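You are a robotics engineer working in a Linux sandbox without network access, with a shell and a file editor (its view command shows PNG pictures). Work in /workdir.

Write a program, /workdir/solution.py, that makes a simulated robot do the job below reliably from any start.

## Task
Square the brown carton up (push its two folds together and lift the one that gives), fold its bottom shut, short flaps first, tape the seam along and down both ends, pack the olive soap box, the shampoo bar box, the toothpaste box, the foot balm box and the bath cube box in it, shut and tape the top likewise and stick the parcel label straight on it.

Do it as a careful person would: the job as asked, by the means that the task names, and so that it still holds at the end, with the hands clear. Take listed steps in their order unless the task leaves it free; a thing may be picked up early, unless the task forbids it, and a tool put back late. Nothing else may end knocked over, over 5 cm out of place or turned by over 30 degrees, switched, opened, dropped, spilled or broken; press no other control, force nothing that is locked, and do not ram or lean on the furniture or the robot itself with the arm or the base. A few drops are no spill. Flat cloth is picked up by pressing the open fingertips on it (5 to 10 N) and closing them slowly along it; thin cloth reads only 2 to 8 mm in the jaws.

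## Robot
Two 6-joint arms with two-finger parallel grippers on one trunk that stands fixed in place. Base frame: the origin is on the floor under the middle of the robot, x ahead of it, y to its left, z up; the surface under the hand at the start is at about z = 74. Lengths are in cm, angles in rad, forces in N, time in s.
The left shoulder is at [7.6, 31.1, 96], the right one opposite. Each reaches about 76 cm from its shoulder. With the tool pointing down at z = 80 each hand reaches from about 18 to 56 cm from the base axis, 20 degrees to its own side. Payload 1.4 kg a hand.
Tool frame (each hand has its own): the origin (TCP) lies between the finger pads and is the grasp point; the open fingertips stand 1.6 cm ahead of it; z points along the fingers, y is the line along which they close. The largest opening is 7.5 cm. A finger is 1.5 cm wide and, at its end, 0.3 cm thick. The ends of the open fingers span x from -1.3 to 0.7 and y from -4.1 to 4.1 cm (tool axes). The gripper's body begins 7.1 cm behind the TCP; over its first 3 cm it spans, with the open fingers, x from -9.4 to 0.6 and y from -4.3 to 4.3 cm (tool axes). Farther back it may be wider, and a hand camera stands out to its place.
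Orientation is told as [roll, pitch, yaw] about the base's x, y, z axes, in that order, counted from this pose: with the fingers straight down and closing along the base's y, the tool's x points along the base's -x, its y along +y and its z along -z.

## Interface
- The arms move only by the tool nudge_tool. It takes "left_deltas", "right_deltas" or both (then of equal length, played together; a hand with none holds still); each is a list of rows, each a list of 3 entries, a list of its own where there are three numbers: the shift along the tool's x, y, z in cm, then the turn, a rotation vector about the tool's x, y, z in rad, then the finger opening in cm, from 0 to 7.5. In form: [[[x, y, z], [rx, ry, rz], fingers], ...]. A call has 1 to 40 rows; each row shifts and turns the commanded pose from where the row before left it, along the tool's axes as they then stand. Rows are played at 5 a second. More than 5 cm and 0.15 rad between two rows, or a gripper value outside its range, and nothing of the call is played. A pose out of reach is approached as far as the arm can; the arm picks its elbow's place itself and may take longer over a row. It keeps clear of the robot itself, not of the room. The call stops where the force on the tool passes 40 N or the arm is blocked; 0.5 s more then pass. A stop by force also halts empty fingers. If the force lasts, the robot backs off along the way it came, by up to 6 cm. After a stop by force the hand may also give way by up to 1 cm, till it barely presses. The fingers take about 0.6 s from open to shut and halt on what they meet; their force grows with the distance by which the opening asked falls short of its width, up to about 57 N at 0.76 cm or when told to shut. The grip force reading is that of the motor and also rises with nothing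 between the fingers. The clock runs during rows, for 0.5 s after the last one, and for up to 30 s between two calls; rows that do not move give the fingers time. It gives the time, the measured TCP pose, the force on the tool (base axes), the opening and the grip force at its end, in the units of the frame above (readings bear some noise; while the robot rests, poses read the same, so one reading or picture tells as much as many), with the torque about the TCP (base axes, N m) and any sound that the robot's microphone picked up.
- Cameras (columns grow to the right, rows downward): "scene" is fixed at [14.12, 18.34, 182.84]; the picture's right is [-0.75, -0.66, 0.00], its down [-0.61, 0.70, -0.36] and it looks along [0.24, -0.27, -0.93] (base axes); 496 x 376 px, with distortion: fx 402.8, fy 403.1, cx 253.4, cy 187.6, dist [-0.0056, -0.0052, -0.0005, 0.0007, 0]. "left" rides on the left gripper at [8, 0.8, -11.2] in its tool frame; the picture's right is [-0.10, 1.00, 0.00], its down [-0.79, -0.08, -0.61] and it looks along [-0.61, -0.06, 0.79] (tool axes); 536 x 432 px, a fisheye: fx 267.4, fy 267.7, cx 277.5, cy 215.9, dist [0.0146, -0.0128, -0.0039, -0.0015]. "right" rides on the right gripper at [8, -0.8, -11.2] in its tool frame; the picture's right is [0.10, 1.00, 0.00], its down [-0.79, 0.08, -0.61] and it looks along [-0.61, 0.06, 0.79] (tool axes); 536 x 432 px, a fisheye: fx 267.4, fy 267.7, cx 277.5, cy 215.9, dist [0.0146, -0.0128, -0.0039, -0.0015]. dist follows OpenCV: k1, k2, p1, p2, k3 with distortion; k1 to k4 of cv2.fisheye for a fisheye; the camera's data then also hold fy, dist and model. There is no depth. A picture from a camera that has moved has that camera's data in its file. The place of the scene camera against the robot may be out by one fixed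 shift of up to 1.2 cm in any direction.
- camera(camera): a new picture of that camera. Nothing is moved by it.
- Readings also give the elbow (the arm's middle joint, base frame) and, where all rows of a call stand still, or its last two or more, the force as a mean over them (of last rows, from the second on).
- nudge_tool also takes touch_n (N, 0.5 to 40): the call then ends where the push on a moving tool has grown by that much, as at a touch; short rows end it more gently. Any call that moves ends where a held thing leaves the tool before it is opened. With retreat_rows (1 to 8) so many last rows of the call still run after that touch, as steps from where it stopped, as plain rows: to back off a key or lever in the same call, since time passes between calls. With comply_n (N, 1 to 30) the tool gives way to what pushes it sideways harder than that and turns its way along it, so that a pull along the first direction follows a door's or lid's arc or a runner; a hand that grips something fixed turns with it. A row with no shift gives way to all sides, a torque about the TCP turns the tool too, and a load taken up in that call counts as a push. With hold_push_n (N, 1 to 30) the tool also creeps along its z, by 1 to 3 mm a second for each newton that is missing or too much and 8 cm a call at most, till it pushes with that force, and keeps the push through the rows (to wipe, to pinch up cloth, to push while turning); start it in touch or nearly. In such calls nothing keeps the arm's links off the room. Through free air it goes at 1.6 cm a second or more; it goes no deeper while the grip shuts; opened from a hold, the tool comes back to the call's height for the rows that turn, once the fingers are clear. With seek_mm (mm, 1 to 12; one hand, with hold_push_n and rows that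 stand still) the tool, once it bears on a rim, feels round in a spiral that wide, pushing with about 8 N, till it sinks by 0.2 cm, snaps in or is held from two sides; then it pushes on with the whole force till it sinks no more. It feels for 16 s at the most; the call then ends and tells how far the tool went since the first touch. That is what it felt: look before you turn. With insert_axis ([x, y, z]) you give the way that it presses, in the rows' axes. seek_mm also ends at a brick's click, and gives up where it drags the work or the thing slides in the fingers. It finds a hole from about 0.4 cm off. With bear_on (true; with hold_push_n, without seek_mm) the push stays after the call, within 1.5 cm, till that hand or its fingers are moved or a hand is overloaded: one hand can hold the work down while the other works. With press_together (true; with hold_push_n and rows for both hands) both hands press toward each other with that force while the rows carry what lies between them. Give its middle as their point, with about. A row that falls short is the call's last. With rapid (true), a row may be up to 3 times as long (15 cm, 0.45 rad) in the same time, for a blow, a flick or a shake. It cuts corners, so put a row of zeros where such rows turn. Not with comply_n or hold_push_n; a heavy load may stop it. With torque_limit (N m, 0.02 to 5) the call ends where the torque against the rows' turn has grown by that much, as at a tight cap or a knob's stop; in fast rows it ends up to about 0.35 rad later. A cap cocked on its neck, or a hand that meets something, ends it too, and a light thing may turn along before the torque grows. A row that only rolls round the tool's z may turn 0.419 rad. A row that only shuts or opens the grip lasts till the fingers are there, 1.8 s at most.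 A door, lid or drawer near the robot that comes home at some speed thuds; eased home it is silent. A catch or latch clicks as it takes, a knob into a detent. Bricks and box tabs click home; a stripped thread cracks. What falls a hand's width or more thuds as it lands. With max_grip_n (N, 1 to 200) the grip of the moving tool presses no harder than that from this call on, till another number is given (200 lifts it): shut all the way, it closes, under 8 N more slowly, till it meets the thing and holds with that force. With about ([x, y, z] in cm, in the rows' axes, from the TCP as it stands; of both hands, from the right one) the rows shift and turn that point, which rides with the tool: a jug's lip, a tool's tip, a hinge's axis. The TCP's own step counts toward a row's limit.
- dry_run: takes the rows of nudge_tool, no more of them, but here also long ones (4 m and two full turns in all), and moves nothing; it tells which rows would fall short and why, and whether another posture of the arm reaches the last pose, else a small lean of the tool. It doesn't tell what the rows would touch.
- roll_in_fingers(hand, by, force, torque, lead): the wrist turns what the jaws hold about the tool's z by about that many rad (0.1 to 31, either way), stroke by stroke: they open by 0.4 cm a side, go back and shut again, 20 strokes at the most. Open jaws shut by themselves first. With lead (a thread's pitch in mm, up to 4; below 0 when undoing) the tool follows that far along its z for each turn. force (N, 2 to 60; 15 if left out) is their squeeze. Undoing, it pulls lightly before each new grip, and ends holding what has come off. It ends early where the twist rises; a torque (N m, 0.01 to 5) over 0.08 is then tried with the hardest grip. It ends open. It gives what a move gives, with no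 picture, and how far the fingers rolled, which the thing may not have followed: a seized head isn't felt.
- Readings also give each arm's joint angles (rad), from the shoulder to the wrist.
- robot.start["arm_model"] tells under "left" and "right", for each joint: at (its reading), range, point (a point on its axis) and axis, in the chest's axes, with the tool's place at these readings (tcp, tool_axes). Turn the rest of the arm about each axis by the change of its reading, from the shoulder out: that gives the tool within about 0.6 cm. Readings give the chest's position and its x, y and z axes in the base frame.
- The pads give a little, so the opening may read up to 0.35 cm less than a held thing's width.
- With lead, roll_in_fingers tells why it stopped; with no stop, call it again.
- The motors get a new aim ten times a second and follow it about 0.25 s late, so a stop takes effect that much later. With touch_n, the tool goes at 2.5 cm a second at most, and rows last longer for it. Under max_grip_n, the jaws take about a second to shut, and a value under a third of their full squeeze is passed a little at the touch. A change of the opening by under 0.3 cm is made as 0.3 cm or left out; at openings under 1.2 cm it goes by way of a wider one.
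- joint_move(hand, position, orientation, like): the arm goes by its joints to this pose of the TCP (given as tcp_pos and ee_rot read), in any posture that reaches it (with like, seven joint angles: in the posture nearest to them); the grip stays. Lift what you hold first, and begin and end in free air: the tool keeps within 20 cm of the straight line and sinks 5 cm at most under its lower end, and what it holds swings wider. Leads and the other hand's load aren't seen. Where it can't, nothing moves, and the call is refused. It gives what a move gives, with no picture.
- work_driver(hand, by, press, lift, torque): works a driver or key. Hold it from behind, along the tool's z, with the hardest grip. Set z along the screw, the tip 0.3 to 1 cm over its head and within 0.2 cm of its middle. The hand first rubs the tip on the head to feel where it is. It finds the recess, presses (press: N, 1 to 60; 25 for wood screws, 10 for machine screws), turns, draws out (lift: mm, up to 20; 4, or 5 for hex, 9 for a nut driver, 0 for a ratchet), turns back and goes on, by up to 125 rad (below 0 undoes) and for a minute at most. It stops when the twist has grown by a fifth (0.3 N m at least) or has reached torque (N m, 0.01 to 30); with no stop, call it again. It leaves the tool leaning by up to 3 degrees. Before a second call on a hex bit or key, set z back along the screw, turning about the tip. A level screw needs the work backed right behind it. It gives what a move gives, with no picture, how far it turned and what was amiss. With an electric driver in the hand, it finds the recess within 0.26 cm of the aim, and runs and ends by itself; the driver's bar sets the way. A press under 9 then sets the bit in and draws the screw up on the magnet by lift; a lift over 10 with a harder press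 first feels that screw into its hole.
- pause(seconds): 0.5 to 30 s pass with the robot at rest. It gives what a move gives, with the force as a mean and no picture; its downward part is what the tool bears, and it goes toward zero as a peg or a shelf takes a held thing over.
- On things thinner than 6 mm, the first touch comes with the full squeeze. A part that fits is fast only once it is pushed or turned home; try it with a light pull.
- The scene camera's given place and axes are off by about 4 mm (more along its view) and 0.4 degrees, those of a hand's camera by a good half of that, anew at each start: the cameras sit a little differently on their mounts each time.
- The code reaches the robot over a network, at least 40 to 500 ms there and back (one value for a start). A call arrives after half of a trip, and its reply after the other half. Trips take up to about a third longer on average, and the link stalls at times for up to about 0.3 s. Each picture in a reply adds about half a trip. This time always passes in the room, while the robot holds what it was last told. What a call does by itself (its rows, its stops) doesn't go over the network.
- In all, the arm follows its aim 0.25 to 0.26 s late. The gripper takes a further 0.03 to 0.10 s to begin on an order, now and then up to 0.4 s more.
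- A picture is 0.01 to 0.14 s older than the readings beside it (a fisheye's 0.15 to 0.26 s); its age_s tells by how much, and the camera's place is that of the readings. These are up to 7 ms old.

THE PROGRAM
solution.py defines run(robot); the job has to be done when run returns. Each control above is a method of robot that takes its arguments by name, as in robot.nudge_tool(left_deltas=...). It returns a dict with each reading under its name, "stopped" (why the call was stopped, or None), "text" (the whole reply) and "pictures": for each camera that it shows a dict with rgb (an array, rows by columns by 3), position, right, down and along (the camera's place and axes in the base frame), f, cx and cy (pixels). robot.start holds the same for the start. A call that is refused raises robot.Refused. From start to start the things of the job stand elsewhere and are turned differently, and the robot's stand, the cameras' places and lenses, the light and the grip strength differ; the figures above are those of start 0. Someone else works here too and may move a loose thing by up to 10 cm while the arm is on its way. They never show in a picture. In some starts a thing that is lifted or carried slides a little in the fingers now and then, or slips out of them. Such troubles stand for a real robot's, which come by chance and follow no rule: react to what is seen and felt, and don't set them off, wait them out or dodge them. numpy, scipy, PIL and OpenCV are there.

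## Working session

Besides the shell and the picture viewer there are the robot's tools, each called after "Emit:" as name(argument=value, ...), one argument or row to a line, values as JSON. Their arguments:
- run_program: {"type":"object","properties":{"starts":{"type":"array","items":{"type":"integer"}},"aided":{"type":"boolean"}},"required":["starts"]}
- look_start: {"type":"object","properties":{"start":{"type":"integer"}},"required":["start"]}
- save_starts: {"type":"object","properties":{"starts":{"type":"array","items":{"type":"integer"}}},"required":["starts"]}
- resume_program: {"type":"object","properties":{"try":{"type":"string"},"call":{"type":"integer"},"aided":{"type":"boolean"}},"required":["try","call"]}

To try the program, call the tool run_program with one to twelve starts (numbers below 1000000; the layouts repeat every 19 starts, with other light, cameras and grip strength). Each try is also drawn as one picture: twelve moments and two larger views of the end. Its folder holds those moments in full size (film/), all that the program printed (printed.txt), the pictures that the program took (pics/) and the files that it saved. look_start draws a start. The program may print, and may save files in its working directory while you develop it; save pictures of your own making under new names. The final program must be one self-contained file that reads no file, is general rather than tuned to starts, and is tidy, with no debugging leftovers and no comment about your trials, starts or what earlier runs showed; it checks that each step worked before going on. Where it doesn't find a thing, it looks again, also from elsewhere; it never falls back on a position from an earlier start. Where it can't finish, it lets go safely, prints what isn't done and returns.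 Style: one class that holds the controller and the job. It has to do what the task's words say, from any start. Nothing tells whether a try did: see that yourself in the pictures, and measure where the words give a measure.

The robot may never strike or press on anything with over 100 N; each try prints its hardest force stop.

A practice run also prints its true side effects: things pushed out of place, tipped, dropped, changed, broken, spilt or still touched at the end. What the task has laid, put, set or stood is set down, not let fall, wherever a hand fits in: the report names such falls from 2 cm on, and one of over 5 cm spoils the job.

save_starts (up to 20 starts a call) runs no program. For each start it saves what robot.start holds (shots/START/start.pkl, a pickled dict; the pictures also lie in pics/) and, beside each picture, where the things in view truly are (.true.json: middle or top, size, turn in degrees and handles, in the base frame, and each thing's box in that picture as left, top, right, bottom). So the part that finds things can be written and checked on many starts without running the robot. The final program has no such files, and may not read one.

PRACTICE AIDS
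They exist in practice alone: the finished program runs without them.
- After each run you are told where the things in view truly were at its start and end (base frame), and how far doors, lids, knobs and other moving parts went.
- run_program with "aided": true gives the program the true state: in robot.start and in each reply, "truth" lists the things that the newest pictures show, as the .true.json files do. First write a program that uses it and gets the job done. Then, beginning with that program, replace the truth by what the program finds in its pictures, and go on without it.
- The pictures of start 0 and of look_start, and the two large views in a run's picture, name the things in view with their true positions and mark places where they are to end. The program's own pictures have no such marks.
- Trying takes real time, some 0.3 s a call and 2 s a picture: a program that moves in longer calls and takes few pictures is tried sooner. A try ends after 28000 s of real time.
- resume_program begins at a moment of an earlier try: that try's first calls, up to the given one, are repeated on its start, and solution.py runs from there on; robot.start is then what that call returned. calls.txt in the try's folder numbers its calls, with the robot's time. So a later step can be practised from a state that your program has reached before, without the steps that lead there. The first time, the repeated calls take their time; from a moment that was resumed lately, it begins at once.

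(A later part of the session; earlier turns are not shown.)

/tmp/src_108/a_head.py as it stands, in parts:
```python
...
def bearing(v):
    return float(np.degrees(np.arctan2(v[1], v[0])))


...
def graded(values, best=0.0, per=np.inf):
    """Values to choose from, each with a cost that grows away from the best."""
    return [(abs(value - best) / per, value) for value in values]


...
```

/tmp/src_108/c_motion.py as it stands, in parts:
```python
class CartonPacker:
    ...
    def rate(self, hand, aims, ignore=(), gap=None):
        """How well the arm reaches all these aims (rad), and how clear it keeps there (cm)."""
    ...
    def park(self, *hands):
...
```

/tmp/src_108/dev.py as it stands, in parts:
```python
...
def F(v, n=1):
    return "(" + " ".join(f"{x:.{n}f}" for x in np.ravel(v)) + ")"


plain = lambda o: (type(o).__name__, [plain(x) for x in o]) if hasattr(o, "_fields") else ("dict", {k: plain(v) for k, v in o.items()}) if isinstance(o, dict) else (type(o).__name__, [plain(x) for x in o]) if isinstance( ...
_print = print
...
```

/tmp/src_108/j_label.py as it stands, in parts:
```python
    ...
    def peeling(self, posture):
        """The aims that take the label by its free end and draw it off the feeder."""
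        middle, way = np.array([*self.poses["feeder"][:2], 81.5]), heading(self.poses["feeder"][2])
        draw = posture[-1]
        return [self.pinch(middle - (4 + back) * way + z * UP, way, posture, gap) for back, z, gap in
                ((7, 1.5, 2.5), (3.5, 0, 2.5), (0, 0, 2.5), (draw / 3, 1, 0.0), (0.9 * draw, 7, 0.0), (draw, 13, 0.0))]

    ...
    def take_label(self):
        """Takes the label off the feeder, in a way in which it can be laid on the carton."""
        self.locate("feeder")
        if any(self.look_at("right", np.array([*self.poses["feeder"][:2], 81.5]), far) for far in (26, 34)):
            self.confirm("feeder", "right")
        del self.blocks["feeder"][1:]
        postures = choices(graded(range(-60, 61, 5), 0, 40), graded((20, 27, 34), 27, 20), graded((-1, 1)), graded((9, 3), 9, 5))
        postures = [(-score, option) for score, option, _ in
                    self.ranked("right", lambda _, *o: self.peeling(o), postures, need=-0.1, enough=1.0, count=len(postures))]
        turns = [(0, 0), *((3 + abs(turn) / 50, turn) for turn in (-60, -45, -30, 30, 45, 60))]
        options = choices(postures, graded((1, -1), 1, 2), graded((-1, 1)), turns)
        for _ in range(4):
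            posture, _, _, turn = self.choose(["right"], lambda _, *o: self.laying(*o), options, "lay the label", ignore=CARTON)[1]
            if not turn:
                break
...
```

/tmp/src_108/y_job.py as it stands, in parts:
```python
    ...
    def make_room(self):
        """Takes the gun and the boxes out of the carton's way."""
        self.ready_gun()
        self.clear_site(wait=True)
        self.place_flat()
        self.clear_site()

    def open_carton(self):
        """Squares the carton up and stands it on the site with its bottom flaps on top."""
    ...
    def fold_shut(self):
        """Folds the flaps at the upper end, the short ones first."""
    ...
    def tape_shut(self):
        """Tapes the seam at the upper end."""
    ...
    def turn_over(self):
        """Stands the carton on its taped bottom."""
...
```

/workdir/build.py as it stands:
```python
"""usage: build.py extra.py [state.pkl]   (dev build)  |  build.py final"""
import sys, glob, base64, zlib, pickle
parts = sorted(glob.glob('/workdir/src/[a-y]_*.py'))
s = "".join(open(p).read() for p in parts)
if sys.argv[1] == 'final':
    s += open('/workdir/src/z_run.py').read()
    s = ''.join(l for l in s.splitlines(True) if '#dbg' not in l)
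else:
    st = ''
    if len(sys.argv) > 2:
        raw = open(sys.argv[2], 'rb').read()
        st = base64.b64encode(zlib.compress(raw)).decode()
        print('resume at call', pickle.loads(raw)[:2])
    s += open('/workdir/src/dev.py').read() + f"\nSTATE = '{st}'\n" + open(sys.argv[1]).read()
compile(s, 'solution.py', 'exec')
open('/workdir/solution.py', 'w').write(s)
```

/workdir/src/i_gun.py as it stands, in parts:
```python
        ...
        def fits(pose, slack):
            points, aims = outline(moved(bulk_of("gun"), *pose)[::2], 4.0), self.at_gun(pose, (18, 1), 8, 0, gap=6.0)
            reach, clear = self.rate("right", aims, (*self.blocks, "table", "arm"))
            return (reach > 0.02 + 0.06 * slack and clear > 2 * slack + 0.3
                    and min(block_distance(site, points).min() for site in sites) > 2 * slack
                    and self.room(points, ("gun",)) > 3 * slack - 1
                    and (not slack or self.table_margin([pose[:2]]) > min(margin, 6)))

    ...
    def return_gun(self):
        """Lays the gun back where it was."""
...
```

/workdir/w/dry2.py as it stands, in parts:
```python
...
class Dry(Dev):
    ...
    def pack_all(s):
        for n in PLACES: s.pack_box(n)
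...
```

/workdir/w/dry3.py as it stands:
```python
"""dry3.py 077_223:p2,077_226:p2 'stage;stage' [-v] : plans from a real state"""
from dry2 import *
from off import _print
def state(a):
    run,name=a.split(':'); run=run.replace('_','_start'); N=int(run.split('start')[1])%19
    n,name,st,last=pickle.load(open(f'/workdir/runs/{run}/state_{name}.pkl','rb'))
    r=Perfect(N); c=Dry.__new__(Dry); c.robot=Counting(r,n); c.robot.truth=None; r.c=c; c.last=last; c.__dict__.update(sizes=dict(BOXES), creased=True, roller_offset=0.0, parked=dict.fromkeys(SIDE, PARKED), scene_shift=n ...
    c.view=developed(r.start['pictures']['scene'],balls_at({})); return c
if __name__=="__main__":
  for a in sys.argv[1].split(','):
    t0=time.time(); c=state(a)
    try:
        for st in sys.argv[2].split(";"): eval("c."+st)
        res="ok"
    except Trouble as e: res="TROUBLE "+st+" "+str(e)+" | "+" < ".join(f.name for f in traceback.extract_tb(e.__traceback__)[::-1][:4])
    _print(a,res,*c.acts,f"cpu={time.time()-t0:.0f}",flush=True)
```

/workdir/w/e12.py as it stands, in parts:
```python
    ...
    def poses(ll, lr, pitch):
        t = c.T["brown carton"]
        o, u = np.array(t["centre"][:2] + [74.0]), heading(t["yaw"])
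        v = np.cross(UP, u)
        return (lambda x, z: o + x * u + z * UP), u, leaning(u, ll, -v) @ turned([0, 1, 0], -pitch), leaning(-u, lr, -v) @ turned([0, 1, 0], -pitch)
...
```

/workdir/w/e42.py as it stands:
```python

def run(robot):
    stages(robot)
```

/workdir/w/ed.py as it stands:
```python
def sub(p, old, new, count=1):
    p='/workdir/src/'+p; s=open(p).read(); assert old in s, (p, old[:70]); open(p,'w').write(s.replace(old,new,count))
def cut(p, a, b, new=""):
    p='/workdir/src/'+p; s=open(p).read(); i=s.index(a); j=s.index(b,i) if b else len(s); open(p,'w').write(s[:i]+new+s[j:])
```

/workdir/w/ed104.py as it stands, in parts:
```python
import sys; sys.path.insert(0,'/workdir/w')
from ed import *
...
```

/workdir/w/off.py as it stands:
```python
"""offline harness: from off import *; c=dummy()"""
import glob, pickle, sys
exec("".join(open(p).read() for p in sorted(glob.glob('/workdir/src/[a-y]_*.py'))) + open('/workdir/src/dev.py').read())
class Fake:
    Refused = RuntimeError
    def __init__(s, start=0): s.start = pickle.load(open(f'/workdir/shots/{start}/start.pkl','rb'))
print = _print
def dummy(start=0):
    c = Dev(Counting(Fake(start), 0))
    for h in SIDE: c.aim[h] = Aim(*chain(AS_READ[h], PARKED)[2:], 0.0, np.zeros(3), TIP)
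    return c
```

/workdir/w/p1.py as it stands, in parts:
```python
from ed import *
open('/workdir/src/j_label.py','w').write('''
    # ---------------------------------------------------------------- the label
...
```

View /workdir/runs/108_start357/film/08_590s.png

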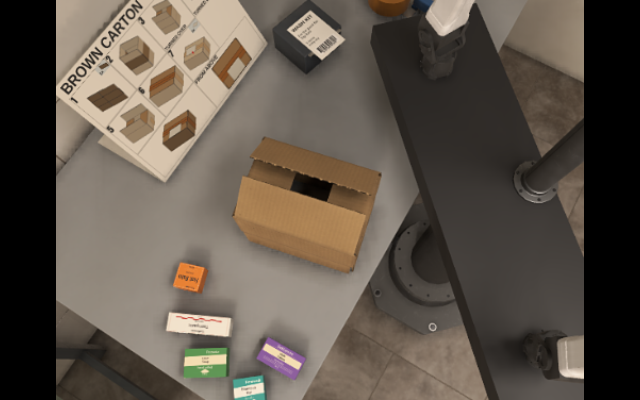

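```bash
cd /workdir; cat > w/s39.py <<'EOF'
from dry3 import *
from off import _print
c=state("108_357:survey")
for st in "make_room();open_carton();fold_shut();tape_shut();turn_over();pack_all();fold_shut();tape_shut();return_gun()".split(";"): eval("c."+st)
c.park()
s={k: v for k, v in c.__dict__.items() if k not in ("robot", "last","view","acts")}
import os; os.makedirs('/workdir/runs/dry_start357',exist_ok=True)
pickle.dump((500,"gun",plain(s),{k: v for k, v in c.last.items() if k not in ("pictures", "truth")}),open('/workdir/runs/dry_start357/state_gun.pkl','wb'))
EOF
w/py s39.py; cat > w/s40.py <<'EOF'
from dry3 import *
from off import _print
c=state("dry_357:gun")
_print(c.poses['feeder'], c.poses['leaflet'], c.carton.centre, bearing(c.carton.R[:,0]), [ (F(b.centre),F(b.half)) for b in c.blocks['feeder']])
del c.blocks["feeder"][1:]
for side in (-1,1):
  for draw in (9,3):
    for pitch in (20,27,34,41,48):
        _print(side,draw,pitch," ".join("%d:%.2f/%.1f"%(sk,*c.rate("right",c.peeling((sk,pitch,side,draw)))) for sk in range(-90,91,10) if c.rate("right",c.peeling((sk,pitch,side,draw)))[0]>0.02))
EOF
w/py s40.py
```

```text
[ 28.35782906 -47.47333809 -59.41877976] [ 54.2527245  -37.9730596  -46.69545079] [39.7   -7.    79.275] -32.99999999999999 [('(29.7 -49.7 77.7)', '(5.9 6.0 3.7)'), ('(28.4 -47.5 81.5)', '(5.7 3.8 0.0)')]
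-1 9 20 -20:0.05/-5.0 -10:0.12/-5.4
-1 9 27 -30:0.03/-2.6 -20:0.11/-3.4 -10:0.18/-5.3
-1 9 34 -30:0.07/-1.6 -20:0.16/-2.9 -10:0.23/-5.2 0:0.04/-6.2
-1 9 41 -30:0.11/0.1 -20:0.19/-2.2 -10:0.27/-4.2 0:0.09/-5.1
-1 9 48 -40:0.04/0.7 -30:0.13/0.6 -20:0.22/-1.4 -10:0.29/-2.8 0:0.14/-3.5
-1 3 20 -30:0.16/-3.9 -20:0.14/-5.0 -10:0.15/-5.4
-1 3 27 -40:0.07/-2.2 -30:0.25/-2.6 -20:0.25/-3.4 -10:0.21/-3.6
-1 3 34 -40:0.12/-0.4 -30:0.29/-1.6 -20:0.35/-1.7 -10:0.24/-2.3 0:0.04/-2.5
-1 3 41 -40:0.15/0.9 -30:0.31/0.1 -20:0.44/-1.6 -10:0.28/-2.9 0:0.09/-2.7
-1 3 48 -40:0.16/0.7 -30:0.31/0.7 -20:0.45/-1.4 -10:0.31/-2.7 0:0.14/-2.5
1 9 20 50:0.04/-6.5 60:0.12/-6.6 70:0.11/-7.1 80:0.04/-6.2
1 9 27 50:0.07/-5.7 60:0.17/-6.0 70:0.15/-6.0 80:0.07/-4.9
1 9 34 50:0.09/-5.7 60:0.23/-6.6 70:0.19/-6.8 80:0.10/-4.3
1 9 41 50:0.12/-5.5 60:0.26/-5.9 70:0.22/-6.3 80:0.12/-4.4
1 9 48 50:0.13/-5.4 60:0.27/-5.4 70:0.23/-5.1 80:0.15/-4.5
1 3 20 50:0.03/-6.5 60:0.12/-6.6 70:0.11/-7.1
1 3 27 50:0.07/-5.7 60:0.17/-5.4 70:0.15/-5.6
1 3 34 50:0.10/-5.6 60:0.23/-4.9 70:0.19/-5.0 80:0.05/-4.6
1 3 41 50:0.12/-5.5 60:0.28/-4.7 70:0.23/-5.4 80:0.08/-4.7
1 3 48 50:0.13/-5.4 60:0.31/-5.4 70:0.26/-5.1 80:0.11/-4.8
```

```bash
cd /workdir; python3 - <<'EOF'
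import sys; sys.path.insert(0,'/workdir/w')
from ed import *
sub('j_label.py','graded((20, 27, 34), 27, 20)','graded((20, 27, 34, 38, 42), 27, 20)')
EOF
w/py dry3.py dry_357:gun "stick_label()" -v | grep -vE "^  R|flap |^  T|^       [lr]:" | cut -c1-250 | tail; for s in 319 338; do grep -E "find.*feeder" runs/108_start$s/log.txt | head -3; done
```

```text
   choose lay the label [(-7.19, 'right', ((-30, 42, -1, 9), -1, -1, 30))]
   pair slide the carton -0.93 {'left': (np.float64(9.0), 5, 180, 10), 'right': (np.float64(9.0), -5, 180, 10)} ['(0.47 5.03)', '(0.29 5.43)']
   choose lay the label [(-3.59, 'right', ((-30, 42, -1, 9), -1, -1, 0))]
   choose lay the label [(-1.13, 'right', (-1, -1))]
   choose press the label on [(-0.5, 'left', (0, -20)), (-0.21, 'right', (0, 0))]
dry_357:gun ok slide(40 -7 -3) [r 0.4 feeder in move] cpu=3
   find[3s] feeder 0.61/0.91/(-0.0) (29 -48 -60) err (0.8 -1.0 -0.7)
   find[50s] feeder 0.61/0.91/(-0.0) (29 -47 -60) err (0.4 -0.2 -0.7)
   find[3s] feeder 0.57/0.89/(-0.0) (29 -48 -59) err (0.4 -0.5 0.1)
   find[50s] feeder 0.58/0.90/(0.0) (29 -48 -59) err (0.7 -0.5 0.0)
```

```bash
cd /workdir
python3 build.py w/e42.py; cp -r src /tmp/src_109
```

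```text
(no output)
```

Emit:
run_program(
  starts=[357,338,376,352,365,370,372,373,378,367,368,379],
  aided=true,
)

```text
start 357: the program ran to its end; ended at 1696 s after 638 calls; force stops 1, the hardest at 40 N; side effects: none; picture: runs/109_start357/film.png
truly, at the start (base frame, cm): brown carton middle [24.6, -18.1, 74.2], turned -129.0 degrees; olive soap box middle [62.6, -17.4, 75.5], turned -175.0 degrees; brown carton inside top [21.1, -15.3, 82.3], turned -129.0 degrees; shampoo bar box middle [39.0, 9.3, 75.5], turned 115.0 degrees; toothpaste box middle [49.9, 3.3, 75.5], turned -65.0 degrees; foot balm box middle [69.1, -4.3, 75.8], turned -19.0 degrees; bath cube box middle [42.8, -8.5, 75.6], turned 92.0 degrees; parcel label middle [28.3, -47.1, 81.5], turned -149.0 degrees; brown carton left top flap middle [33.6, -20.8, 74.8], turned to 0.0 degrees (shut 90.0, open 0.0); brown carton front top flap middle [31.7, -23.8, 74.2], turned to 0.0 degrees (shut 90.0, open 0.0); brown carton back top flap middle [21.7, -36.2, 75.1], turned to 0.0 degrees (shut 90.0, open 0.0); brown carton left wall middle [26.8, -15.3, 74.8], turned to 2.0 degrees (shut 90.0, open 0.0); brown carton back wall middle [14.6, -30.5, 75.1], turned to 178.0 degrees (shut 90.0, open 0.0); label feeder middle [29.7, -49.4, 77.7], turned -149.0 degrees; brown carton left bottom flap middle [20.0, -9.9, 74.8], turned to 0.0 degrees (shut 90.0, open 0.0); brown carton front bottom flap middle [17.5, -12.3, 74.2], turned to 0.0 degrees (shut 90.0, open 0.0)
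truly, at the end (base frame, cm): brown carton middle [41.0, 0.8, 79.2], turned -5.0 degrees; parcel label middle [40.0, -10.5, 84.5], turned -93.0 degrees; blue tape gun middle [5.1, -56.1, 76.9], turned -56.0 degrees; label feeder middle [29.7, -49.4, 77.7], turned -149.0 degrees
truly, parts that move: brown carton left top flap turns from 90 (shut) to 0 (open) degrees: 0 at the start, -0.9 to 158.8 on the way, 96.5 at the end; brown carton front top flap turns from 90 (shut) to 0 (open) degrees: 0 at the start, -0.5 to 90.9 on the way, 90.3 at the end; brown carton back top flap turns from 90 (shut) to 0 (open) degrees: 0 at the start, -5.5 to 90.3 on the way, 90.2 at the end; brown carton left wall turns from 90 (shut) to 0 (open) degrees: 2 at the start, 2 to 132.4 on the way, 91.2 at the end; brown carton back wall turns from 90 (shut) to 0 (open) degrees: 178 at the start, 47.6 to 178 on the way, 88.8 at the end; brown carton left bottom flap turns from 90 (shut) to 0 (open) degrees: 0 at the start, -0.1 to 161.6 on the way, 89.9 at the end; brown carton front bottom flap turns from 90 (shut) to 0 (open) degrees: 0 at the start, -3.8 to 90.6 on the way, 90 at the end; brown carton back bottom flap turns from 90 (shut) to 0 (open) degrees: 0 at the start, -4.5 to 90.6 on the way, 90 at the end
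done

start 338: the program ran to its end; ended at 1359 s after 492 calls; force stops 0; side effects: none; picture: runs/109_start338/film.png
truly, at the start (base frame, cm): brown carton middle [24.6, -18.1, 74.2], turned -129.0 degrees; olive soap box middle [62.6, -17.4, 75.5], turned -175.0 degrees; brown carton inside top [21.1, -15.3, 82.3], turned -129.0 degrees; shampoo bar box middle [39.0, 9.3, 75.5], turned 115.0 degrees; toothpaste box middle [49.9, 3.3, 75.5], turned -65.0 degrees; foot balm box middle [69.1, -4.3, 75.8], turned -19.0 degrees; bath cube box middle [42.8, -8.5, 75.6], turned 92.0 degrees; parcel label middle [28.3, -47.1, 81.5], turned -149.0 degrees; brown carton left top flap middle [33.6, -20.8, 74.8], turned to 0.0 degrees (shut 90.0, open 0.0); brown carton front top flap middle [31.7, -23.8, 74.2], turned to 0.0 degrees (shut 90.0, open 0.0); brown carton left wall middle [26.8, -15.3, 74.8], turned to 2.0 degrees (shut 90.0, open 0.0); brown carton back top flap middle [21.7, -36.2, 75.1], turned to 0.0 degrees (shut 90.0, open 0.0); brown carton back wall middle [14.6, -30.5, 75.1], turned to 178.0 degrees (shut 90.0, open 0.0); brown carton left bottom flap middle [20.0, -9.9, 74.8], turned to 0.0 degrees (shut 90.0, open 0.0); brown carton front bottom flap middle [17.5, -12.3, 74.2], turned to 0.0 degrees (shut 90.0, open 0.0); label feeder middle [29.7, -49.4, 77.7], turned -149.0 degrees
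truly, at the end (base frame, cm): brown carton middle [45.1, 5.5, 79.2], turned -43.0 degrees; olive soap box middle [62.1, 18.8, 75.5], turned -132.0 degrees; brown carton inside top [39.5, -0.6, 74.8], turned -43.0 degrees; shampoo bar box middle [57.6, 28.6, 75.5], turned -143.0 degrees; toothpaste box middle [66.4, 9.0, 75.5], turned -20.0 degrees; foot balm box middle [65.9, -0.5, 75.8], turned -29.0 degrees; bath cube box middle [52.4, 21.9, 75.6], turned 140.0 degrees; parcel label middle [28.3, -47.1, 81.5], turned -149.0 degrees; blue tape gun middle [5.4, -59.4, 76.9], turned -49.0 degrees; label feeder middle [29.7, -49.4, 77.7], turned -149.0 degrees
truly, parts that move: brown carton left top flap turns from 90 (shut) to 0 (open) degrees: 0 at the start, -0.4 to 0 on the way, -0.4 at the end; brown carton front top flap turns from 90 (shut) to 0 (open) degrees: 0 at the start, -0.3 to 3 on the way, 1.2 at the end; brown carton left wall turns from 90 (shut) to 0 (open) degrees: 2 at the start, 2 to 133 on the way, 87.6 at the end; brown carton back top flap turns from 90 (shut) to 0 (open) degrees: 0 at the start, -6.9 to 1.4 on the way, -1.5 at the end; brown carton back wall turns from 90 (shut) to 0 (open) degrees: 178 at the start, 47 to 178 on the way, 92.4 at the end; brown carton left bottom flap turns from 90 (shut) to 0 (open) degrees: 0 at the start, -0.7 to 159.8 on the way, 96.6 at the end; brown carton front bottom flap turns from 90 (shut) to 0 (open) degrees: 0 at the start, -3.8 to 90.5 on the way, 90.3 at the end; brown carton back bottom flap turns from 90 (shut) to 0 (open) degrees: 0 at the start, -5 to 90.5 on the way, 90.4 at the end
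trouble room 72 the shampoo bar box has slipped out of the fingers
trouble room 86 the shampoo bar box has slipped out of the fingers
trouble room 127 the foot balm box has slipped out of the fingers
trouble tape1 285 a move fell short: right hand out of reach, approached as far as the arm can: row 2 (row 2: the arm would meet the robot's body; short by 0.4 cm and 0.017 rad)
trouble p1 440 the shampoo bar box has slipped out of the fingers
trouble p1 453 the shampoo bar box is not where it was
trouble p1 466 the shampoo bar box is not where it was
trouble p1 479 the shampoo bar box is not where it was
trouble p1 492 the shampoo bar box is not where it was
gave up p1

start 376: the program ran to its end; ended at 2634 s after 1023 calls; force stops 0; side effects: none; picture: runs/109_start376/film.png
truly, at the start (base frame, cm): brown carton middle [24.6, -18.1, 74.2], turned -129.0 degrees; olive soap box middle [62.6, -17.4, 75.5], turned -175.0 degrees; brown carton inside top [21.1, -15.3, 82.3], turned -129.0 degrees; shampoo bar box middle [39.0, 9.3, 75.5], turned 115.0 degrees; toothpaste box middle [49.9, 3.3, 75.5], turned -65.0 degrees; foot balm box middle [69.1, -4.3, 75.8], turned -19.0 degrees; bath cube box middle [42.8, -8.5, 75.6], turned 92.0 degrees; parcel label middle [28.3, -47.1, 81.5], turned -149.0 degrees; brown carton front top flap middle [31.7, -23.8, 74.2], turned to 0.0 degrees (shut 90.0, open 0.0); brown carton left top flap middle [33.6, -20.8, 74.8], turned to 0.0 degrees (shut 90.0, open 0.0); brown carton back top flap middle [21.7, -36.2, 75.1], turned to 0.0 degrees (shut 90.0, open 0.0); brown carton left wall middle [26.8, -15.3, 74.8], turned to 2.0 degrees (shut 90.0, open 0.0); brown carton back wall middle [14.6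, -30.5, 75.1], turned to 178.0 degrees (shut 90.0, open 0.0); label feeder middle [29.7, -49.4, 77.7], turned -149.0 degrees; brown carton front bottom flap middle [17.5, -12.3, 74.2], turned to 0.0 degrees (shut 90.0, open 0.0); brown carton left bottom flap middle [20.0, -9.9, 74.8], turned to 0.0 degrees (shut 90.0, open 0.0)
truly, at the end (base frame, cm): brown carton middle [41.1, 0.7, 79.2], turned -8.0 degrees; parcel label middle [39.2, -11.0, 84.5], turned -96.0 degrees; blue tape gun middle [5.6, -56.0, 76.9], turned -55.0 degrees; label feeder middle [29.7, -49.4, 77.7], turned -149.0 degrees
truly, parts that move: brown carton front top flap turns from 90 (shut) to 0 (open) degrees: 0 at the start, -0.8 to 90.8 on the way, 90.2 at the end; brown carton left top flap turns from 90 (shut) to 0 (open) degrees: 0 at the start, -0.9 to 159.9 on the way, 97 at the end; brown carton back top flap turns from 90 (shut) to 0 (open) degrees: 0 at the start, -6.3 to 90.3 on the way, 90.3 at the end; brown carton left wall turns from 90 (shut) to 0 (open) degrees: 2 at the start, 2 to 133.8 on the way, 90.1 at the end; brown carton back wall turns from 90 (shut) to 0 (open) degrees: 178 at the start, 46.2 to 178 on the way, 89.9 at the end; brown carton front bottom flap turns from 90 (shut) to 0 (open) degrees: 0 at the start, -4.3 to 90.8 on the way, 90 at the end; brown carton left bottom flap turns from 90 (shut) to 0 (open) degrees: 0 at the start, -0.7 to 159.9 on the way, 90 at the end; brown carton back bottom flap turns from 90 (shut) to 0 (open) degrees: 0 at the start, -4.5 to 90.8 on the way, 90 at the end
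trouble room 90 the toothpaste box has slipped out of the fingers
trouble room 132 the shampoo bar box stands on edge
trouble room 190 a move fell short: right hand out of reach, approached as far as the arm can: row 32 (row 32: the arm would meet the robot's body; short by 0.4 cm and 0.017 rad)
trouble tape1 334 a move fell short: right hand out of reach, approached as far as the arm can: row 2 (row 2: the arm would meet the robot's body; short by 0.4 cm and 0.035 rad)
trouble tape1 423 a move fell short: right hand out of reach, approached as far as the arm can: row 2 (row 2: the arm would meet the robot's body; short by 0.5 cm and 0.035 rad)
trouble tape1 534 a move fell short: right hand out of reach, approached as far as the arm can: row 2 (row 2: the arm would meet the robot's body; short by 0.8 cm and 0.0 rad)
trouble tape1 587 the gun has slipped out of the fingers
trouble p3 748 the olive soap box is not in the fingers
trouble p3 759 the olive soap box has slipped out of the fingers
done

start 352: the program ran to its end; ended at 1529 s after 562 calls; force stops 0; side effects: none; picture: runs/109_start352/film.png
truly, at the start (base frame, cm): brown carton middle [49.0, -12.0, 74.2], turned -90.0 degrees; olive soap box middle [67.0, -5.3, 75.5], turned 80.0 degrees; brown carton inside top [44.5, -12.0, 82.3], turned -90.0 degrees; shampoo bar box middle [41.2, 14.7, 75.5], turned -173.0 degrees; toothpaste box middle [39.0, 27.4, 75.5], turned -172.0 degrees; foot balm box middle [71.0, 13.0, 75.8], turned 151.0 degrees; bath cube box middle [59.7, 20.7, 75.6], turned 161.0 degrees; parcel label middle [71.0, -40.0, 81.5], turned -90.0 degrees; brown carton back bottom flap middle [39.9, -28.0, 75.1], turned to 0.0 degrees (shut 90.0, open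 0.0); brown carton front bottom flap middle [39.9, -12.0, 74.2], turned to 0.0 degrees (shut 90.0, open 0.0); brown carton left bottom flap middle [40.3, -8.5, 74.8], turned to 0.0 degrees (shut 90.0, open 0.0); brown carton back wall middle [49.0, -28.0, 75.1], turned to 178.0 degrees (shut 90.0, open 0.0); brown carton left wall middle [49.0, -8.5, 74.8], turned to 2.0 degrees (shut 90.0, open 0.0); brown carton back top flap middle [58.1, -28.0, 75.1], turned to 0.0 degrees (shut 90.0, open 0.0); brown carton front top flap middle [58.1, -12.0, 74.2], turned to 0.0 degrees (shut 90.0, open 0.0); brown carton left top flap middle [57.7, -8.5, 74.8], turned to 0.0 degrees (shut 90.0, open 0.0)
truly, at the end (base frame, cm): brown carton middle [43.7, -0.1, 79.2], turned -33.0 degrees; parcel label middle [42.1, -4.2, 84.5], turned -122.0 degrees
truly, parts that move: brown carton back bottom flap turns from 90 (shut) to 0 (open) degrees: 0 at the start, -6.6 to 90.6 on the way, 90 at the end; brown carton front bottom flap turns from 90 (shut) to 0 (open) degrees: 0 at the start, -4.6 to 90.6 on the way, 90 at the end; brown carton left bottom flap turns from 90 (shut) to 0 (open) degrees: 0 at the start, 0 to 160 on the way, 89.9 at the end; brown carton back wall turns from 90 (shut) to 0 (open) degrees: 178 at the start, 47.7 to 178 on the way, 92.2 at the end; brown carton left wall turns from 90 (shut) to 0 (open) degrees: 2 at the start, 2 to 132.3 on the way, 87.8 at the end; brown carton back top flap turns from 90 (shut) to 0 (open) degrees: 0 at the start, -5.3 to 90.3 on the way, 90.2 at the end; brown carton front top flap turns from 90 (shut) to 0 (open) degrees: 0 at the start, -0.1 to 90.5 on the way, 90.3 at the end; brown carton left top flap turns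 from 90 (shut) to 0 (open) degrees: 0 at the start, -1.5 to 161.9 on the way, 98.5 at the end
done

start 365: the program ran to its end; ended at 1298 s after 528 calls; force stops 0; side effects: none; picture: runs/109_start365/film.png
truly, at the start (base frame, cm): brown carton middle [34.8, -8.5, 74.2], turned -82.0 degrees; olive soap box middle [30.2, 10.1, 75.5], turned 96.0 degrees; brown carton inside top [30.4, -9.2, 82.3], turned -82.0 degrees; shampoo bar box middle [34.7, 20.8, 75.5], turned -177.0 degrees; toothpaste box middle [57.1, 4.9, 75.5], turned -29.0 degrees; foot balm box middle [36.3, 31.1, 75.8], turned 107.0 degrees; bath cube box middle [63.8, 17.7, 75.6], turned -143.0 degrees; parcel label middle [61.6, -34.8, 81.5], turned -91.0 degrees; brown carton front bottom flap middle [25.8, -9.9, 74.2], turned to 0.0 degrees (shut 90.0, open 0.0); brown carton left bottom flap middle [25.7, -6.3, 74.8], turned to 0.0 degrees (shut 90.0, open 0.0); brown carton left wall middle [34.3, -5.1, 74.8], turned to 2.0 degrees (shut 90.0, open 0.0); brown carton back wall middle [37.2, -24.3, 75.1], turned to 178.0 degrees (shut 90.0, open 0.0); brown carton back bottom flap middle [28.1, -25.7, 75.1], turned to 0.0 degrees (shut 90.0, open 0.0); brown carton front top flap middle [43.9, -7.2, 74.2], turned to 0.0 degrees (shut 90.0, open 0.0); brown carton left top flap middle [43.0, -3.8, 74.8], turned to 0.0 degrees (shut 90.0, open 0.0); brown carton back top flap middle [46.2, -23.0, 75.1], turned to 0.0 degrees (shut 90.0, open 0.0)
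truly, at the end (base frame, cm): brown carton middle [44.1, -0.5, 79.2], turned -33.0 degrees; parcel label middle [42.4, -4.7, 84.5], turned -124.0 degrees
truly, parts that move: brown carton front bottom flap turns from 90 (shut) to 0 (open) degrees: 0 at the start, -4 to 90.8 on the way, 90.1 at the end; brown carton left bottom flap turns from 90 (shut) to 0 (open) degrees: 0 at the start, 0 to 162.6 on the way, 90 at the end; brown carton left wall turns from 90 (shut) to 0 (open) degrees: 2 at the start, 2 to 134.7 on the way, 89.8 at the end; brown carton back wall turns from 90 (shut) to 0 (open) degrees: 178 at the start, 45.3 to 178 on the way, 90.2 at the end; brown carton back bottom flap turns from 90 (shut) to 0 (open) degrees: 0 at the start, -5 to 90.8 on the way, 90 at the end; brown carton front top flap turns from 90 (shut) to 0 (open) degrees: 0 at the start, -0.6 to 91.2 on the way, 90.3 at the end; brown carton left top flap turns from 90 (shut) to 0 (open) degrees: 0 at the start, -1.2 to 162.4 on the way, 98.8 at the end; brown carton back top flap turns from 90 (shut) to 0 (open) degrees: 0 at the start, -5.6 to 90.3 on the way, 90.2 at the end
done

start 370: the program ran to its end; ended at 1489 s after 539 calls; force stops 0; side effects: none; picture: runs/109_start370/film.png
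truly, at the start (base frame, cm): brown carton middle [43.5, -4.0, 74.2], turned -92.0 degrees; olive soap box middle [64.8, 28.6, 75.5], turned 84.0 degrees; brown carton inside top [39.1, -3.8, 82.3], turned -92.0 degrees; shampoo bar box middle [45.2, 16.5, 75.5], turned 61.0 degrees; toothpaste box middle [48.1, 35.6, 75.5], turned -96.0 degrees; foot balm box middle [54.1, 23.3, 75.8], turned -109.0 degrees; bath cube box middle [32.2, 35.6, 75.6], turned 62.0 degrees; parcel label middle [69.4, -31.8, 81.5], turned -66.0 degrees; brown carton left bottom flap middle [34.9, -0.2, 74.8], turned to 0.0 degrees (shut 90.0, open 0.0); brown carton front bottom flap middle [34.4, -3.7, 74.2], turned to 0.0 degrees (shut 90.0, open 0.0); brown carton back bottom flap middle [33.8, -19.7, 75.1], turned to 0.0 degrees (shut 90.0, open 0.0); brown carton left wall middle [43.7, -0.5, 74.8], turned to 2.0 degrees (shut 90.0, open 0.0); brown carton back wall middle [42.9, -20.0, 75.1], turned to 178.0 degrees (shut 90.0, open 0.0); brown carton left top flap middle [52.4, -0.8, 74.8], turned to 0.0 degrees (shut 90.0, open 0.0); brown carton front top flap middle [52.6, -4.3, 74.2], turned to 0.0 degrees (shut 90.0, open 0.0); brown carton back top flap middle [52.1, -20.3, 75.1], turned to 0.0 degrees (shut 90.0, open 0.0)
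truly, at the end (base frame, cm): brown carton middle [44.3, -0.1, 79.2], turned -34.0 degrees; parcel label middle [42.3, -3.9, 84.5], turned -124.0 degrees
truly, parts that move: brown carton left bottom flap turns from 90 (shut) to 0 (open) degrees: 0 at the start, -0.3 to 162.6 on the way, 89.9 at the end; brown carton front bottom flap turns from 90 (shut) to 0 (open) degrees: 0 at the start, -4.5 to 90.8 on the way, 90 at the end; brown carton back bottom flap turns from 90 (shut) to 0 (open) degrees: 0 at the start, -5.1 to 90.8 on the way, 90 at the end; brown carton left wall turns from 90 (shut) to 0 (open) degrees: 2 at the start, 2 to 134.2 on the way, 90.5 at the end; brown carton back wall turns from 90 (shut) to 0 (open) degrees: 178 at the start, 45.8 to 178 on the way, 89.5 at the end; brown carton left top flap turns from 90 (shut) to 0 (open) degrees: 0 at the start, -1.4 to 161.8 on the way, 98.4 at the end; brown carton front top flap turns from 90 (shut) to 0 (open) degrees: 0 at the start, -0.2 to 91.4 on the way, 90.3 at the end; brown carton back top flap turns from 90 (shut) to 0 (open) degrees: 0 at the start, -5.7 to 90.3 on the way, 90.2 at the end
done

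start 372: the program ran to its end; ended at 1624 s after 595 calls; force stops 0; side effects: none; picture: runs/109_start372/film.png
truly, at the start (base frame, cm): olive soap box middle [27.0, 38.0, 75.5], turned -171.0 degrees; brown carton inside top [38.0, 2.5, 82.3], turned -108.0 degrees; shampoo bar box middle [37.7, 25.4, 75.5], turned 52.0 degrees; toothpaste box middle [54.0, 18.7, 75.5], turned -9.0 degrees; foot balm box middle [49.4, 43.7, 75.8], turned 39.0 degrees; bath cube box middle [57.4, 31.6, 75.6], turned 100.0 degrees; parcel label middle [66.1, -27.1, 81.5], turned -95.0 degrees; brown carton back bottom flap middle [28.6, -11.2, 75.1], turned to 0.0 degrees (shut 90.0, open 0.0); brown carton front bottom flap middle [33.5, 4.0, 74.2], turned to 0.0 degrees (shut 90.0, open 0.0); brown carton left bottom flap middle [35.0, 7.2, 74.8], turned to 0.0 degrees (shut 90.0, open 0.0); brown carton back wall middle [37.3, -14.1, 75.1], turned to 178.0 degrees (shut 90.0, open 0.0); brown carton left wall middle [43.3, 4.5, 74.8], turned to 2.0 degrees (shut 90.0, open 0.0); brown carton back top flap middle [46.0, -16.9, 75.1], turned to 0.0 degrees (shut 90.0, open 0.0); brown carton front top flap middle [50.9, -1.7, 74.2], turned to 0.0 degrees (shut 90.0, open 0.0); brown carton left top flap middle [51.6, 1.8, 74.8], turned to 0.0 degrees (shut 90.0, open 0.0); blue tape gun middle [43.3, -39.1, 76.9], turned 17.0 degrees
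truly, at the end (base frame, cm): brown carton middle [44.3, 0.0, 79.2], turned -34.0 degrees; parcel label middle [42.1, -4.5, 84.5], turned -124.0 degrees
truly, parts that move: brown carton back bottom flap turns from 90 (shut) to 0 (open) degrees: 0 at the start, -5.9 to 90.8 on the way, 90 at the end; brown carton front bottom flap turns from 90 (shut) to 0 (open) degrees: 0 at the start, -3.9 to 90.8 on the way, 90 at the end; brown carton left bottom flap turns from 90 (shut) to 0 (open) degrees: 0 at the start, 0 to 162.2 on the way, 89.9 at the end; brown carton back wall turns from 90 (shut) to 0 (open) degrees: 178 at the start, 46.9 to 178 on the way, 89.7 at the end; brown carton left wall turns from 90 (shut) to 0 (open) degrees: 2 at the start, 2 to 133.1 on the way, 90.3 at the end; brown carton back top flap turns from 90 (shut) to 0 (open) degrees: 0 at the start, -7.3 to 90.3 on the way, 90.2 at the end; brown carton front top flap turns from 90 (shut) to 0 (open) degrees: 0 at the start, -0.4 to 90.4 on the way, 90.2 at the end; brown carton left top flap turns from 90 (shut) to 0 (open) degrees: 0 at the start, -0.3 to 162.4 on the way, 98.7 at the end
trouble p5 359 the toothpaste box does not go down into the carton
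trouble p5 391 the toothpaste box does not go down into the carton
done

start 373: the program ran to its end; ended at 1326 s after 542 calls; force stops 0; side effects: none; picture: runs/109_start373/film.png
truly, at the start (base frame, cm): brown carton middle [33.3, -0.6, 74.2], turned -58.0 degrees; olive soap box middle [27.9, 21.5, 75.5], turned 109.0 degrees; brown carton inside top [29.5, -3.0, 82.3], turned -58.0 degrees; shampoo bar box middle [32.4, 40.9, 75.5], turned -169.0 degrees; toothpaste box middle [37.7, 27.0, 75.5], turned 115.0 degrees; foot balm box middle [58.9, 0.1, 75.8], turned 45.0 degrees; bath cube box middle [54.2, 15.2, 75.6], turned 93.0 degrees; parcel label middle [59.0, -32.8, 81.5], turned -87.0 degrees; blue tape gun middle [35.6, -43.2, 76.9], turned 14.0 degrees; brown carton left top flap middle [38.9, 6.9, 74.8], turned to 0.0 degrees (shut 90.0, open 0.0); brown carton front top flap middle [41.1, 4.1, 74.2], turned to 0.0 degrees (shut 90.0, open 0.0); brown carton left wall middle [31.4, 2.4, 74.8], turned to 2.0 degrees (shut 90.0, open 0.0); brown carton right bottom flap middle [36.0, -21.8, 74.5], turned to -0.0 degrees (shut 90.0, open 0.0); brown carton back bottom flap middle [33.9, -19.0, 75.1], turned to 0.0 degrees (shut 90.0, open 0.0); brown carton left bottom flap middle [24.0, -2.2, 74.8], turned to 0.0 degrees (shut 90.0, open 0.0); brown carton front bottom flap middle [25.5, -5.4, 74.2], turned to 0.0 degrees (shut 90.0, open 0.0)
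truly, at the end (base frame, cm): brown carton middle [43.4, 0.0, 79.2], turned -34.0 degrees; parcel label middle [40.6, -4.4, 84.5], turned -124.0 degrees; blue tape gun middle [34.8, -43.1, 76.9], turned 14.0 degrees
truly, parts that move: brown carton left top flap turns from 90 (shut) to 0 (open) degrees: 0 at the start, -0.6 to 161.6 on the way, 98.2 at the end; brown carton front top flap turns from 90 (shut) to 0 (open) degrees: 0 at the start, -0.3 to 90.7 on the way, 90.3 at the end; brown carton left wall turns from 90 (shut) to 0 (open) degrees: 2 at the start, 2 to 133.9 on the way, 88.7 at the end; brown carton right bottom flap turns from 90 (shut) to 0 (open) degrees: -0 at the start, -0 to 160.9 on the way, 89.7 at the end; brown carton back bottom flap turns from 90 (shut) to 0 (open) degrees: 0 at the start, -5 to 90.7 on the way, 90 at the end; brown carton left bottom flap turns from 90 (shut) to 0 (open) degrees: 0 at the start, 0 to 160.9 on the way, 89.9 at the end; brown carton front bottom flap turns from 90 (shut) to 0 (open) degrees: 0 at the start, -4.8 to 90.7 on the way, 90 at the end; brown carton back wall turns from 90 (shut) to 0 (open) degrees: 178 at the start, 46.1 to 178 on the way, 91.3 at the end
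done

start 378: the program ran to its end; ended at 1515 s after 565 calls; force stops 0; side effects: none; picture: runs/109_start378/film.png
truly, at the start (base frame, cm): brown carton middle [44.0, -7.0, 74.2], turned -90.0 degrees; olive soap box middle [37.2, 25.6, 75.5], turned -82.0 degrees; brown carton inside top [39.5, -7.0, 82.3], turned -90.0 degrees; shampoo bar box middle [47.0, 14.9, 75.5], turned 52.0 degrees; toothpaste box middle [51.0, 26.6, 75.5], turned 82.0 degrees; foot balm box middle [61.7, 2.4, 75.8], turned -160.0 degrees; bath cube box middle [64.6, 19.1, 75.6], turned -110.0 degrees; parcel label middle [66.0, -35.0, 81.5], turned -90.0 degrees; brown carton front bottom flap middle [34.9, -7.0, 74.2], turned to 0.0 degrees (shut 90.0, open 0.0); brown carton left bottom flap middle [35.3, -3.5, 74.8], turned to 0.0 degrees (shut 90.0, open 0.0); brown carton back bottom flap middle [34.9, -23.0, 75.1], turned to 0.0 degrees (shut 90.0, open 0.0); brown carton left wall middle [44.0, -3.5, 74.8], turned to 2.0 degrees (shut 90.0, open 0.0); brown carton back wall middle [44.0, -23.0, 75.1], turned to 178.0 degrees (shut 90.0, open 0.0); brown carton front top flap middle [53.1, -7.0, 74.2], turned to 0.0 degrees (shut 90.0, open 0.0); brown carton left top flap middle [52.7, -3.5, 74.8], turned to 0.0 degrees (shut 90.0, open 0.0); brown carton back top flap middle [53.1, -23.0, 75.1], turned to 0.0 degrees (shut 90.0, open 0.0)
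truly, at the end (base frame, cm): brown carton middle [44.0, 0.0, 79.2], turned -34.0 degrees; parcel label middle [42.1, -4.7, 84.5], turned -123.0 degrees
truly, parts that move: brown carton front bottom flap turns from 90 (shut) to 0 (open) degrees: 0 at the start, -4.1 to 90.6 on the way, 90 at the end; brown carton left bottom flap turns from 90 (shut) to 0 (open) degrees: 0 at the start, 0 to 161.8 on the way, 89.9 at the end; brown carton back bottom flap turns from 90 (shut) to 0 (open) degrees: 0 at the start, -5.7 to 90.6 on the way, 90 at the end; brown carton left wall turns from 90 (shut) to 0 (open) degrees: 2 at the start, 2 to 133.5 on the way, 87.6 at the end; brown carton back wall turns from 90 (shut) to 0 (open) degrees: 178 at the start, 46.5 to 178 on the way, 92.4 at the end; brown carton front top flap turns from 90 (shut) to 0 (open) degrees: 0 at the start, -0.4 to 90.5 on the way, 90.3 at the end; brown carton left top flap turns from 90 (shut) to 0 (open) degrees: 0 at the start, -0.8 to 161.1 on the way, 98 at the end; brown carton back top flap turns from 90 (shut) to 0 (open) degrees: 0 at the start, -8 to 90.3 on the way, 90.2 at the end
done

start 367: the program ran to its end; ended at 1403 s after 523 calls; force stops 0; side effects: none; picture: runs/109_start367/film.png
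truly, at the start (base frame, cm): brown carton middle [47.4, -10.2, 74.2], turned -113.0 degrees; olive soap box middle [32.1, 18.6, 75.5], turned 82.0 degrees; brown carton inside top [43.3, -8.5, 82.3], turned -113.0 degrees; shampoo bar box middle [45.4, 20.6, 75.5], turned -57.0 degrees; toothpaste box middle [60.6, 16.3, 75.5], turned 8.0 degrees; foot balm box middle [68.0, -8.0, 75.8], turned 33.0 degrees; bath cube box middle [45.4, 34.0, 75.6], turned 52.0 degrees; parcel label middle [72.0, -36.4, 81.5], turned -106.0 degrees; blue tape gun middle [44.6, -49.2, 76.9], turned 7.0 degrees; brown carton right bottom flap middle [31.8, -24.8, 74.5], turned to -0.0 degrees (shut 90.0, open 0.0); brown carton right wall middle [39.9, -28.2, 74.5], turned to 2.0 degrees (shut 90.0, open 0.0); brown carton back bottom flap middle [32.8, -21.4, 75.1], turned to 0.0 degrees (shut 90.0, open 0.0); brown carton back wall middle [41.2, -24.9, 75.1], turned to 178.0 degrees (shut 90.0, open 0.0); brown carton right top flap middle [47.9, -31.5, 74.5], turned to -0.0 degrees (shut 90.0, open 0.0); brown carton back top flap middle [49.7, -28.5, 75.1], turned to 0.0 degrees (shut 90.0, open 0.0)
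truly, at the end (base frame, cm): brown carton middle [43.9, 0.4, 79.2], turned -36.0 degrees; brown carton inside top [39.1, -6.2, 74.8], turned -36.0 degrees; foot balm box middle [43.4, -13.1, 76.5], turned 143.0 degrees; bath cube box middle [37.0, -8.1, 76.2], turned -33.0 degrees; parcel label middle [72.1, -36.5, 81.5], turned -106.0 degrees
truly, parts that move: brown carton right bottom flap turns from 90 (shut) to 0 (open) degrees: -0 at the start, -0.2 to 159.8 on the way, 89.7 at the end; brown carton right wall turns from 90 (shut) to 0 (open) degrees: 2 at the start, 2 to 134.2 on the way, 89.1 at the end; brown carton back bottom flap turns from 90 (shut) to 0 (open) degrees: 0 at the start, -6.3 to 90.8 on the way, 90 at the end; brown carton back wall turns from 90 (shut) to 0 (open) degrees: 178 at the start, 45.8 to 178 on the way, 90.9 at the end; brown carton right top flap turns from 90 (shut) to 0 (open) degrees: -0 at the start, -1.1 to 112.5 on the way, 87.8 at the end; brown carton back top flap turns from 90 (shut) to 0 (open) degrees: 0 at the start, -7.7 to 90.3 on the way, 50.6 at the end; brown carton left bottom flap turns from 90 (shut) to 0 (open) degrees: 0 at the start, 0 to 161.5 on the way, 90 at the end; brown carton front bottom flap turns from 90 (shut) to 0 (open) degrees: 0 at the start, -9.2 to 90.8 on the way, 90 at the end
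trouble p1 295 the shampoo bar box has slipped out of the fingers
trouble p2 336 the foot balm box has slipped out of the fingers
trouble p4 400 the bath cube box has slipped out of the fingers
trouble tape2 512 the gun has slipped out of the fingers
trouble tape2 517 there is no way to move the tape gun
trouble tape2 519 there is no way to move the tape gun
trouble tape2 521 there is no way to move the tape gun
trouble tape2 523 there is no way to move the tape gun
gave up tape2

start 368: the program ran to its end; ended at 1469 s after 583 calls; force stops 0; side effects: none; picture: runs/109_start368/film.png
truly, at the start (base frame, cm): brown carton middle [34.0, -2.0, 74.2], turned -90.0 degrees; olive soap box middle [21.1, 14.8, 75.5], turned 146.0 degrees; brown carton inside top [29.5, -2.0, 82.3], turned -90.0 degrees; shampoo bar box middle [34.6, 37.7, 75.5], turned 32.0 degrees; toothpaste box middle [46.9, 18.1, 75.5], turned 171.0 degrees; foot balm box middle [52.9, 4.9, 75.8], turned 54.0 degrees; bath cube box middle [50.2, 37.0, 75.6], turned -20.0 degrees; parcel label middle [56.0, -30.0, 81.5], turned -90.0 degrees; brown carton back wall middle [34.0, -18.0, 75.1], turned to 178.0 degrees (shut 90.0, open 0.0); brown carton back bottom flap middle [24.9, -18.0, 75.1], turned to 0.0 degrees (shut 90.0, open 0.0); brown carton front bottom flap middle [24.9, -2.0, 74.2], turned to 0.0 degrees (shut 90.0, open 0.0); brown carton left wall middle [34.0, 1.5, 74.8], turned to 2.0 degrees (shut 90.0, open 0.0); brown carton back top flap middle [43.1, -18.0, 75.1], turned to 0.0 degrees (shut 90.0, open 0.0); brown carton left bottom flap middle [25.3, 1.5, 74.8], turned to 0.0 degrees (shut 90.0, open 0.0); brown carton front top flap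 middle [43.1, -2.0, 74.2], turned to 0.0 degrees (shut 90.0, open 0.0); brown carton left top flap middle [42.7, 1.5, 74.8], turned to 0.0 degrees (shut 90.0, open 0.0)
truly, at the end (base frame, cm): brown carton middle [43.9, 0.2, 79.2], turned -33.0 degrees; parcel label middle [41.1, -4.2, 84.5], turned -124.0 degrees; blue tape gun middle [36.4, -43.5, 76.9], turned 10.0 degrees
truly, parts that move: brown carton back wall turns from 90 (shut) to 0 (open) degrees: 178 at the start, 45.9 to 178 on the way, 91 at the end; brown carton back bottom flap turns from 90 (shut) to 0 (open) degrees: 0 at the start, -7.4 to 90.8 on the way, 90 at the end; brown carton front bottom flap turns from 90 (shut) to 0 (open) degrees: 0 at the start, -3.1 to 90.9 on the way, 90 at the end; brown carton left wall turns from 90 (shut) to 0 (open) degrees: 2 at the start, 2 to 134.1 on the way, 89 at the end; brown carton back top flap turns from 90 (shut) to 0 (open) degrees: 0 at the start, -7.9 to 90.3 on the way, 90.2 at the end; brown carton left bottom flap turns from 90 (shut) to 0 (open) degrees: 0 at the start, 0 to 162.1 on the way, 90 at the end; brown carton front top flap turns from 90 (shut) to 0 (open) degrees: 0 at the start, -0.2 to 90.7 on the way, 90.3 at the end; brown carton left top flap turns from 90 (shut) to 0 (open) degrees: 0 at the start, 0 to 160.8 on the way, 97.8 at the end
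trouble tape1 179 the gun has slipped out of the fingers
trouble p4 356 the bath cube box is not in the fingers
trouble tape2 467 the gun has slipped out of the fingers
done

start 379: the program ran to its end; ended at 1045 s after 390 calls; force stops 0; side effects: none; picture: runs/109_start379/film.png
truly, at the start (base frame, cm): brown carton middle [29.0, -17.0, 74.2], turned -90.0 degrees; olive soap box middle [19.8, 8.0, 75.5], turned 22.0 degrees; brown carton inside top [24.5, -17.0, 82.3], turned -90.0 degrees; shampoo bar box middle [48.9, 11.4, 75.5], turned -55.0 degrees; toothpaste box middle [22.4, 17.0, 75.5], turned 14.0 degrees; foot balm box middle [52.3, -9.2, 75.8], turned -37.0 degrees; bath cube box middle [38.0, 0.4, 75.6], turned 54.0 degrees; parcel label middle [51.0, -45.0, 81.5], turned -90.0 degrees; brown carton left wall middle [29.0, -13.5, 74.8], turned to 2.0 degrees (shut 90.0, open 0.0); brown carton left bottom flap middle [20.3, -13.5, 74.8], turned to 0.0 degrees (shut 90.0, open 0.0); brown carton front bottom flap middle [19.9, -17.0, 74.2], turned to 0.0 degrees (shut 90.0, open 0.0); brown carton left top flap middle [37.7, -13.5, 74.8], turned to 0.0 degrees (shut 90.0, open 0.0); brown carton front top flap middle [38.1, -17.0, 74.2], turned to 0.0 degrees (shut 90.0, open 0.0); brown carton back wall middle [29.0, -33.0, 75.1], turned to 178.0 degrees (shut 90.0, open 0.0); brown carton back bottom flap middle [19.9, -33.0, 75.1], turned to 0.0 degrees (shut 90.0, open 0.0); brown carton back top flap middle [38.1, -33.0, 75.1], turned to 0.0 degrees (shut 90.0, open 0.0)
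truly, at the end (base frame, cm): brown carton middle [45.9, 5.3, 79.2], turned -42.0 degrees; olive soap box middle [42.3, 2.6, 76.3], turned -41.0 degrees; brown carton inside top [40.4, -0.7, 74.8], turned -42.0 degrees; shampoo bar box middle [48.5, -3.0, 76.4], turned -42.0 degrees; toothpaste box middle [45.5, -0.4, 79.5], turned -42.0 degrees; foot balm box middle [43.0, -7.5, 76.8], turned -44.0 degrees; bath cube box middle [37.8, -2.2, 76.4], turned 139.0 degrees; parcel label middle [51.0, -45.0, 81.5], turned -90.0 degrees; blue tape gun middle [31.6, -58.7, 76.9], turned 10.0 degrees
truly, parts that move: brown carton left wall turns from 90 (shut) to 0 (open) degrees: 2 at the start, 2 to 134 on the way, 90.3 at the end; brown carton left bottom flap turns from 90 (shut) to 0 (open) degrees: 0 at the start, -0.7 to 161 on the way, 92.4 at the end; brown carton front bottom flap turns from 90 (shut) to 0 (open) degrees: 0 at the start, -8.6 to 90.7 on the way, 90.5 at the end; brown carton left top flap turns from 90 (shut) to 0 (open) degrees: 0 at the start, -1.5 to 0 on the way, -1.5 at the end; brown carton front top flap turns from 90 (shut) to 0 (open) degrees: 0 at the start, -1.6 to 1.3 on the way, 1.2 at the end; brown carton back wall turns from 90 (shut) to 0 (open) degrees: 178 at the start, 46 to 178 on the way, 89.7 at the end; brown carton back bottom flap turns from 90 (shut) to 0 (open) degrees: 0 at the start, -4.6 to 90.8 on the way, 90.5 at the end; brown carton back top flap turns from 90 (shut) to 0 (open) degrees: 0 at the start, -5 to 2.6 on the way, -1.4 at the end
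trouble p5 386 the toothpaste box is not in the carton
trouble p5 387 there is no way to reach the toothpaste box
trouble p5 388 there is no way to reach the toothpaste box
trouble p5 389 there is no way to reach the toothpaste box
trouble p5 390 there is no way to reach the toothpaste box
gave up p5
```

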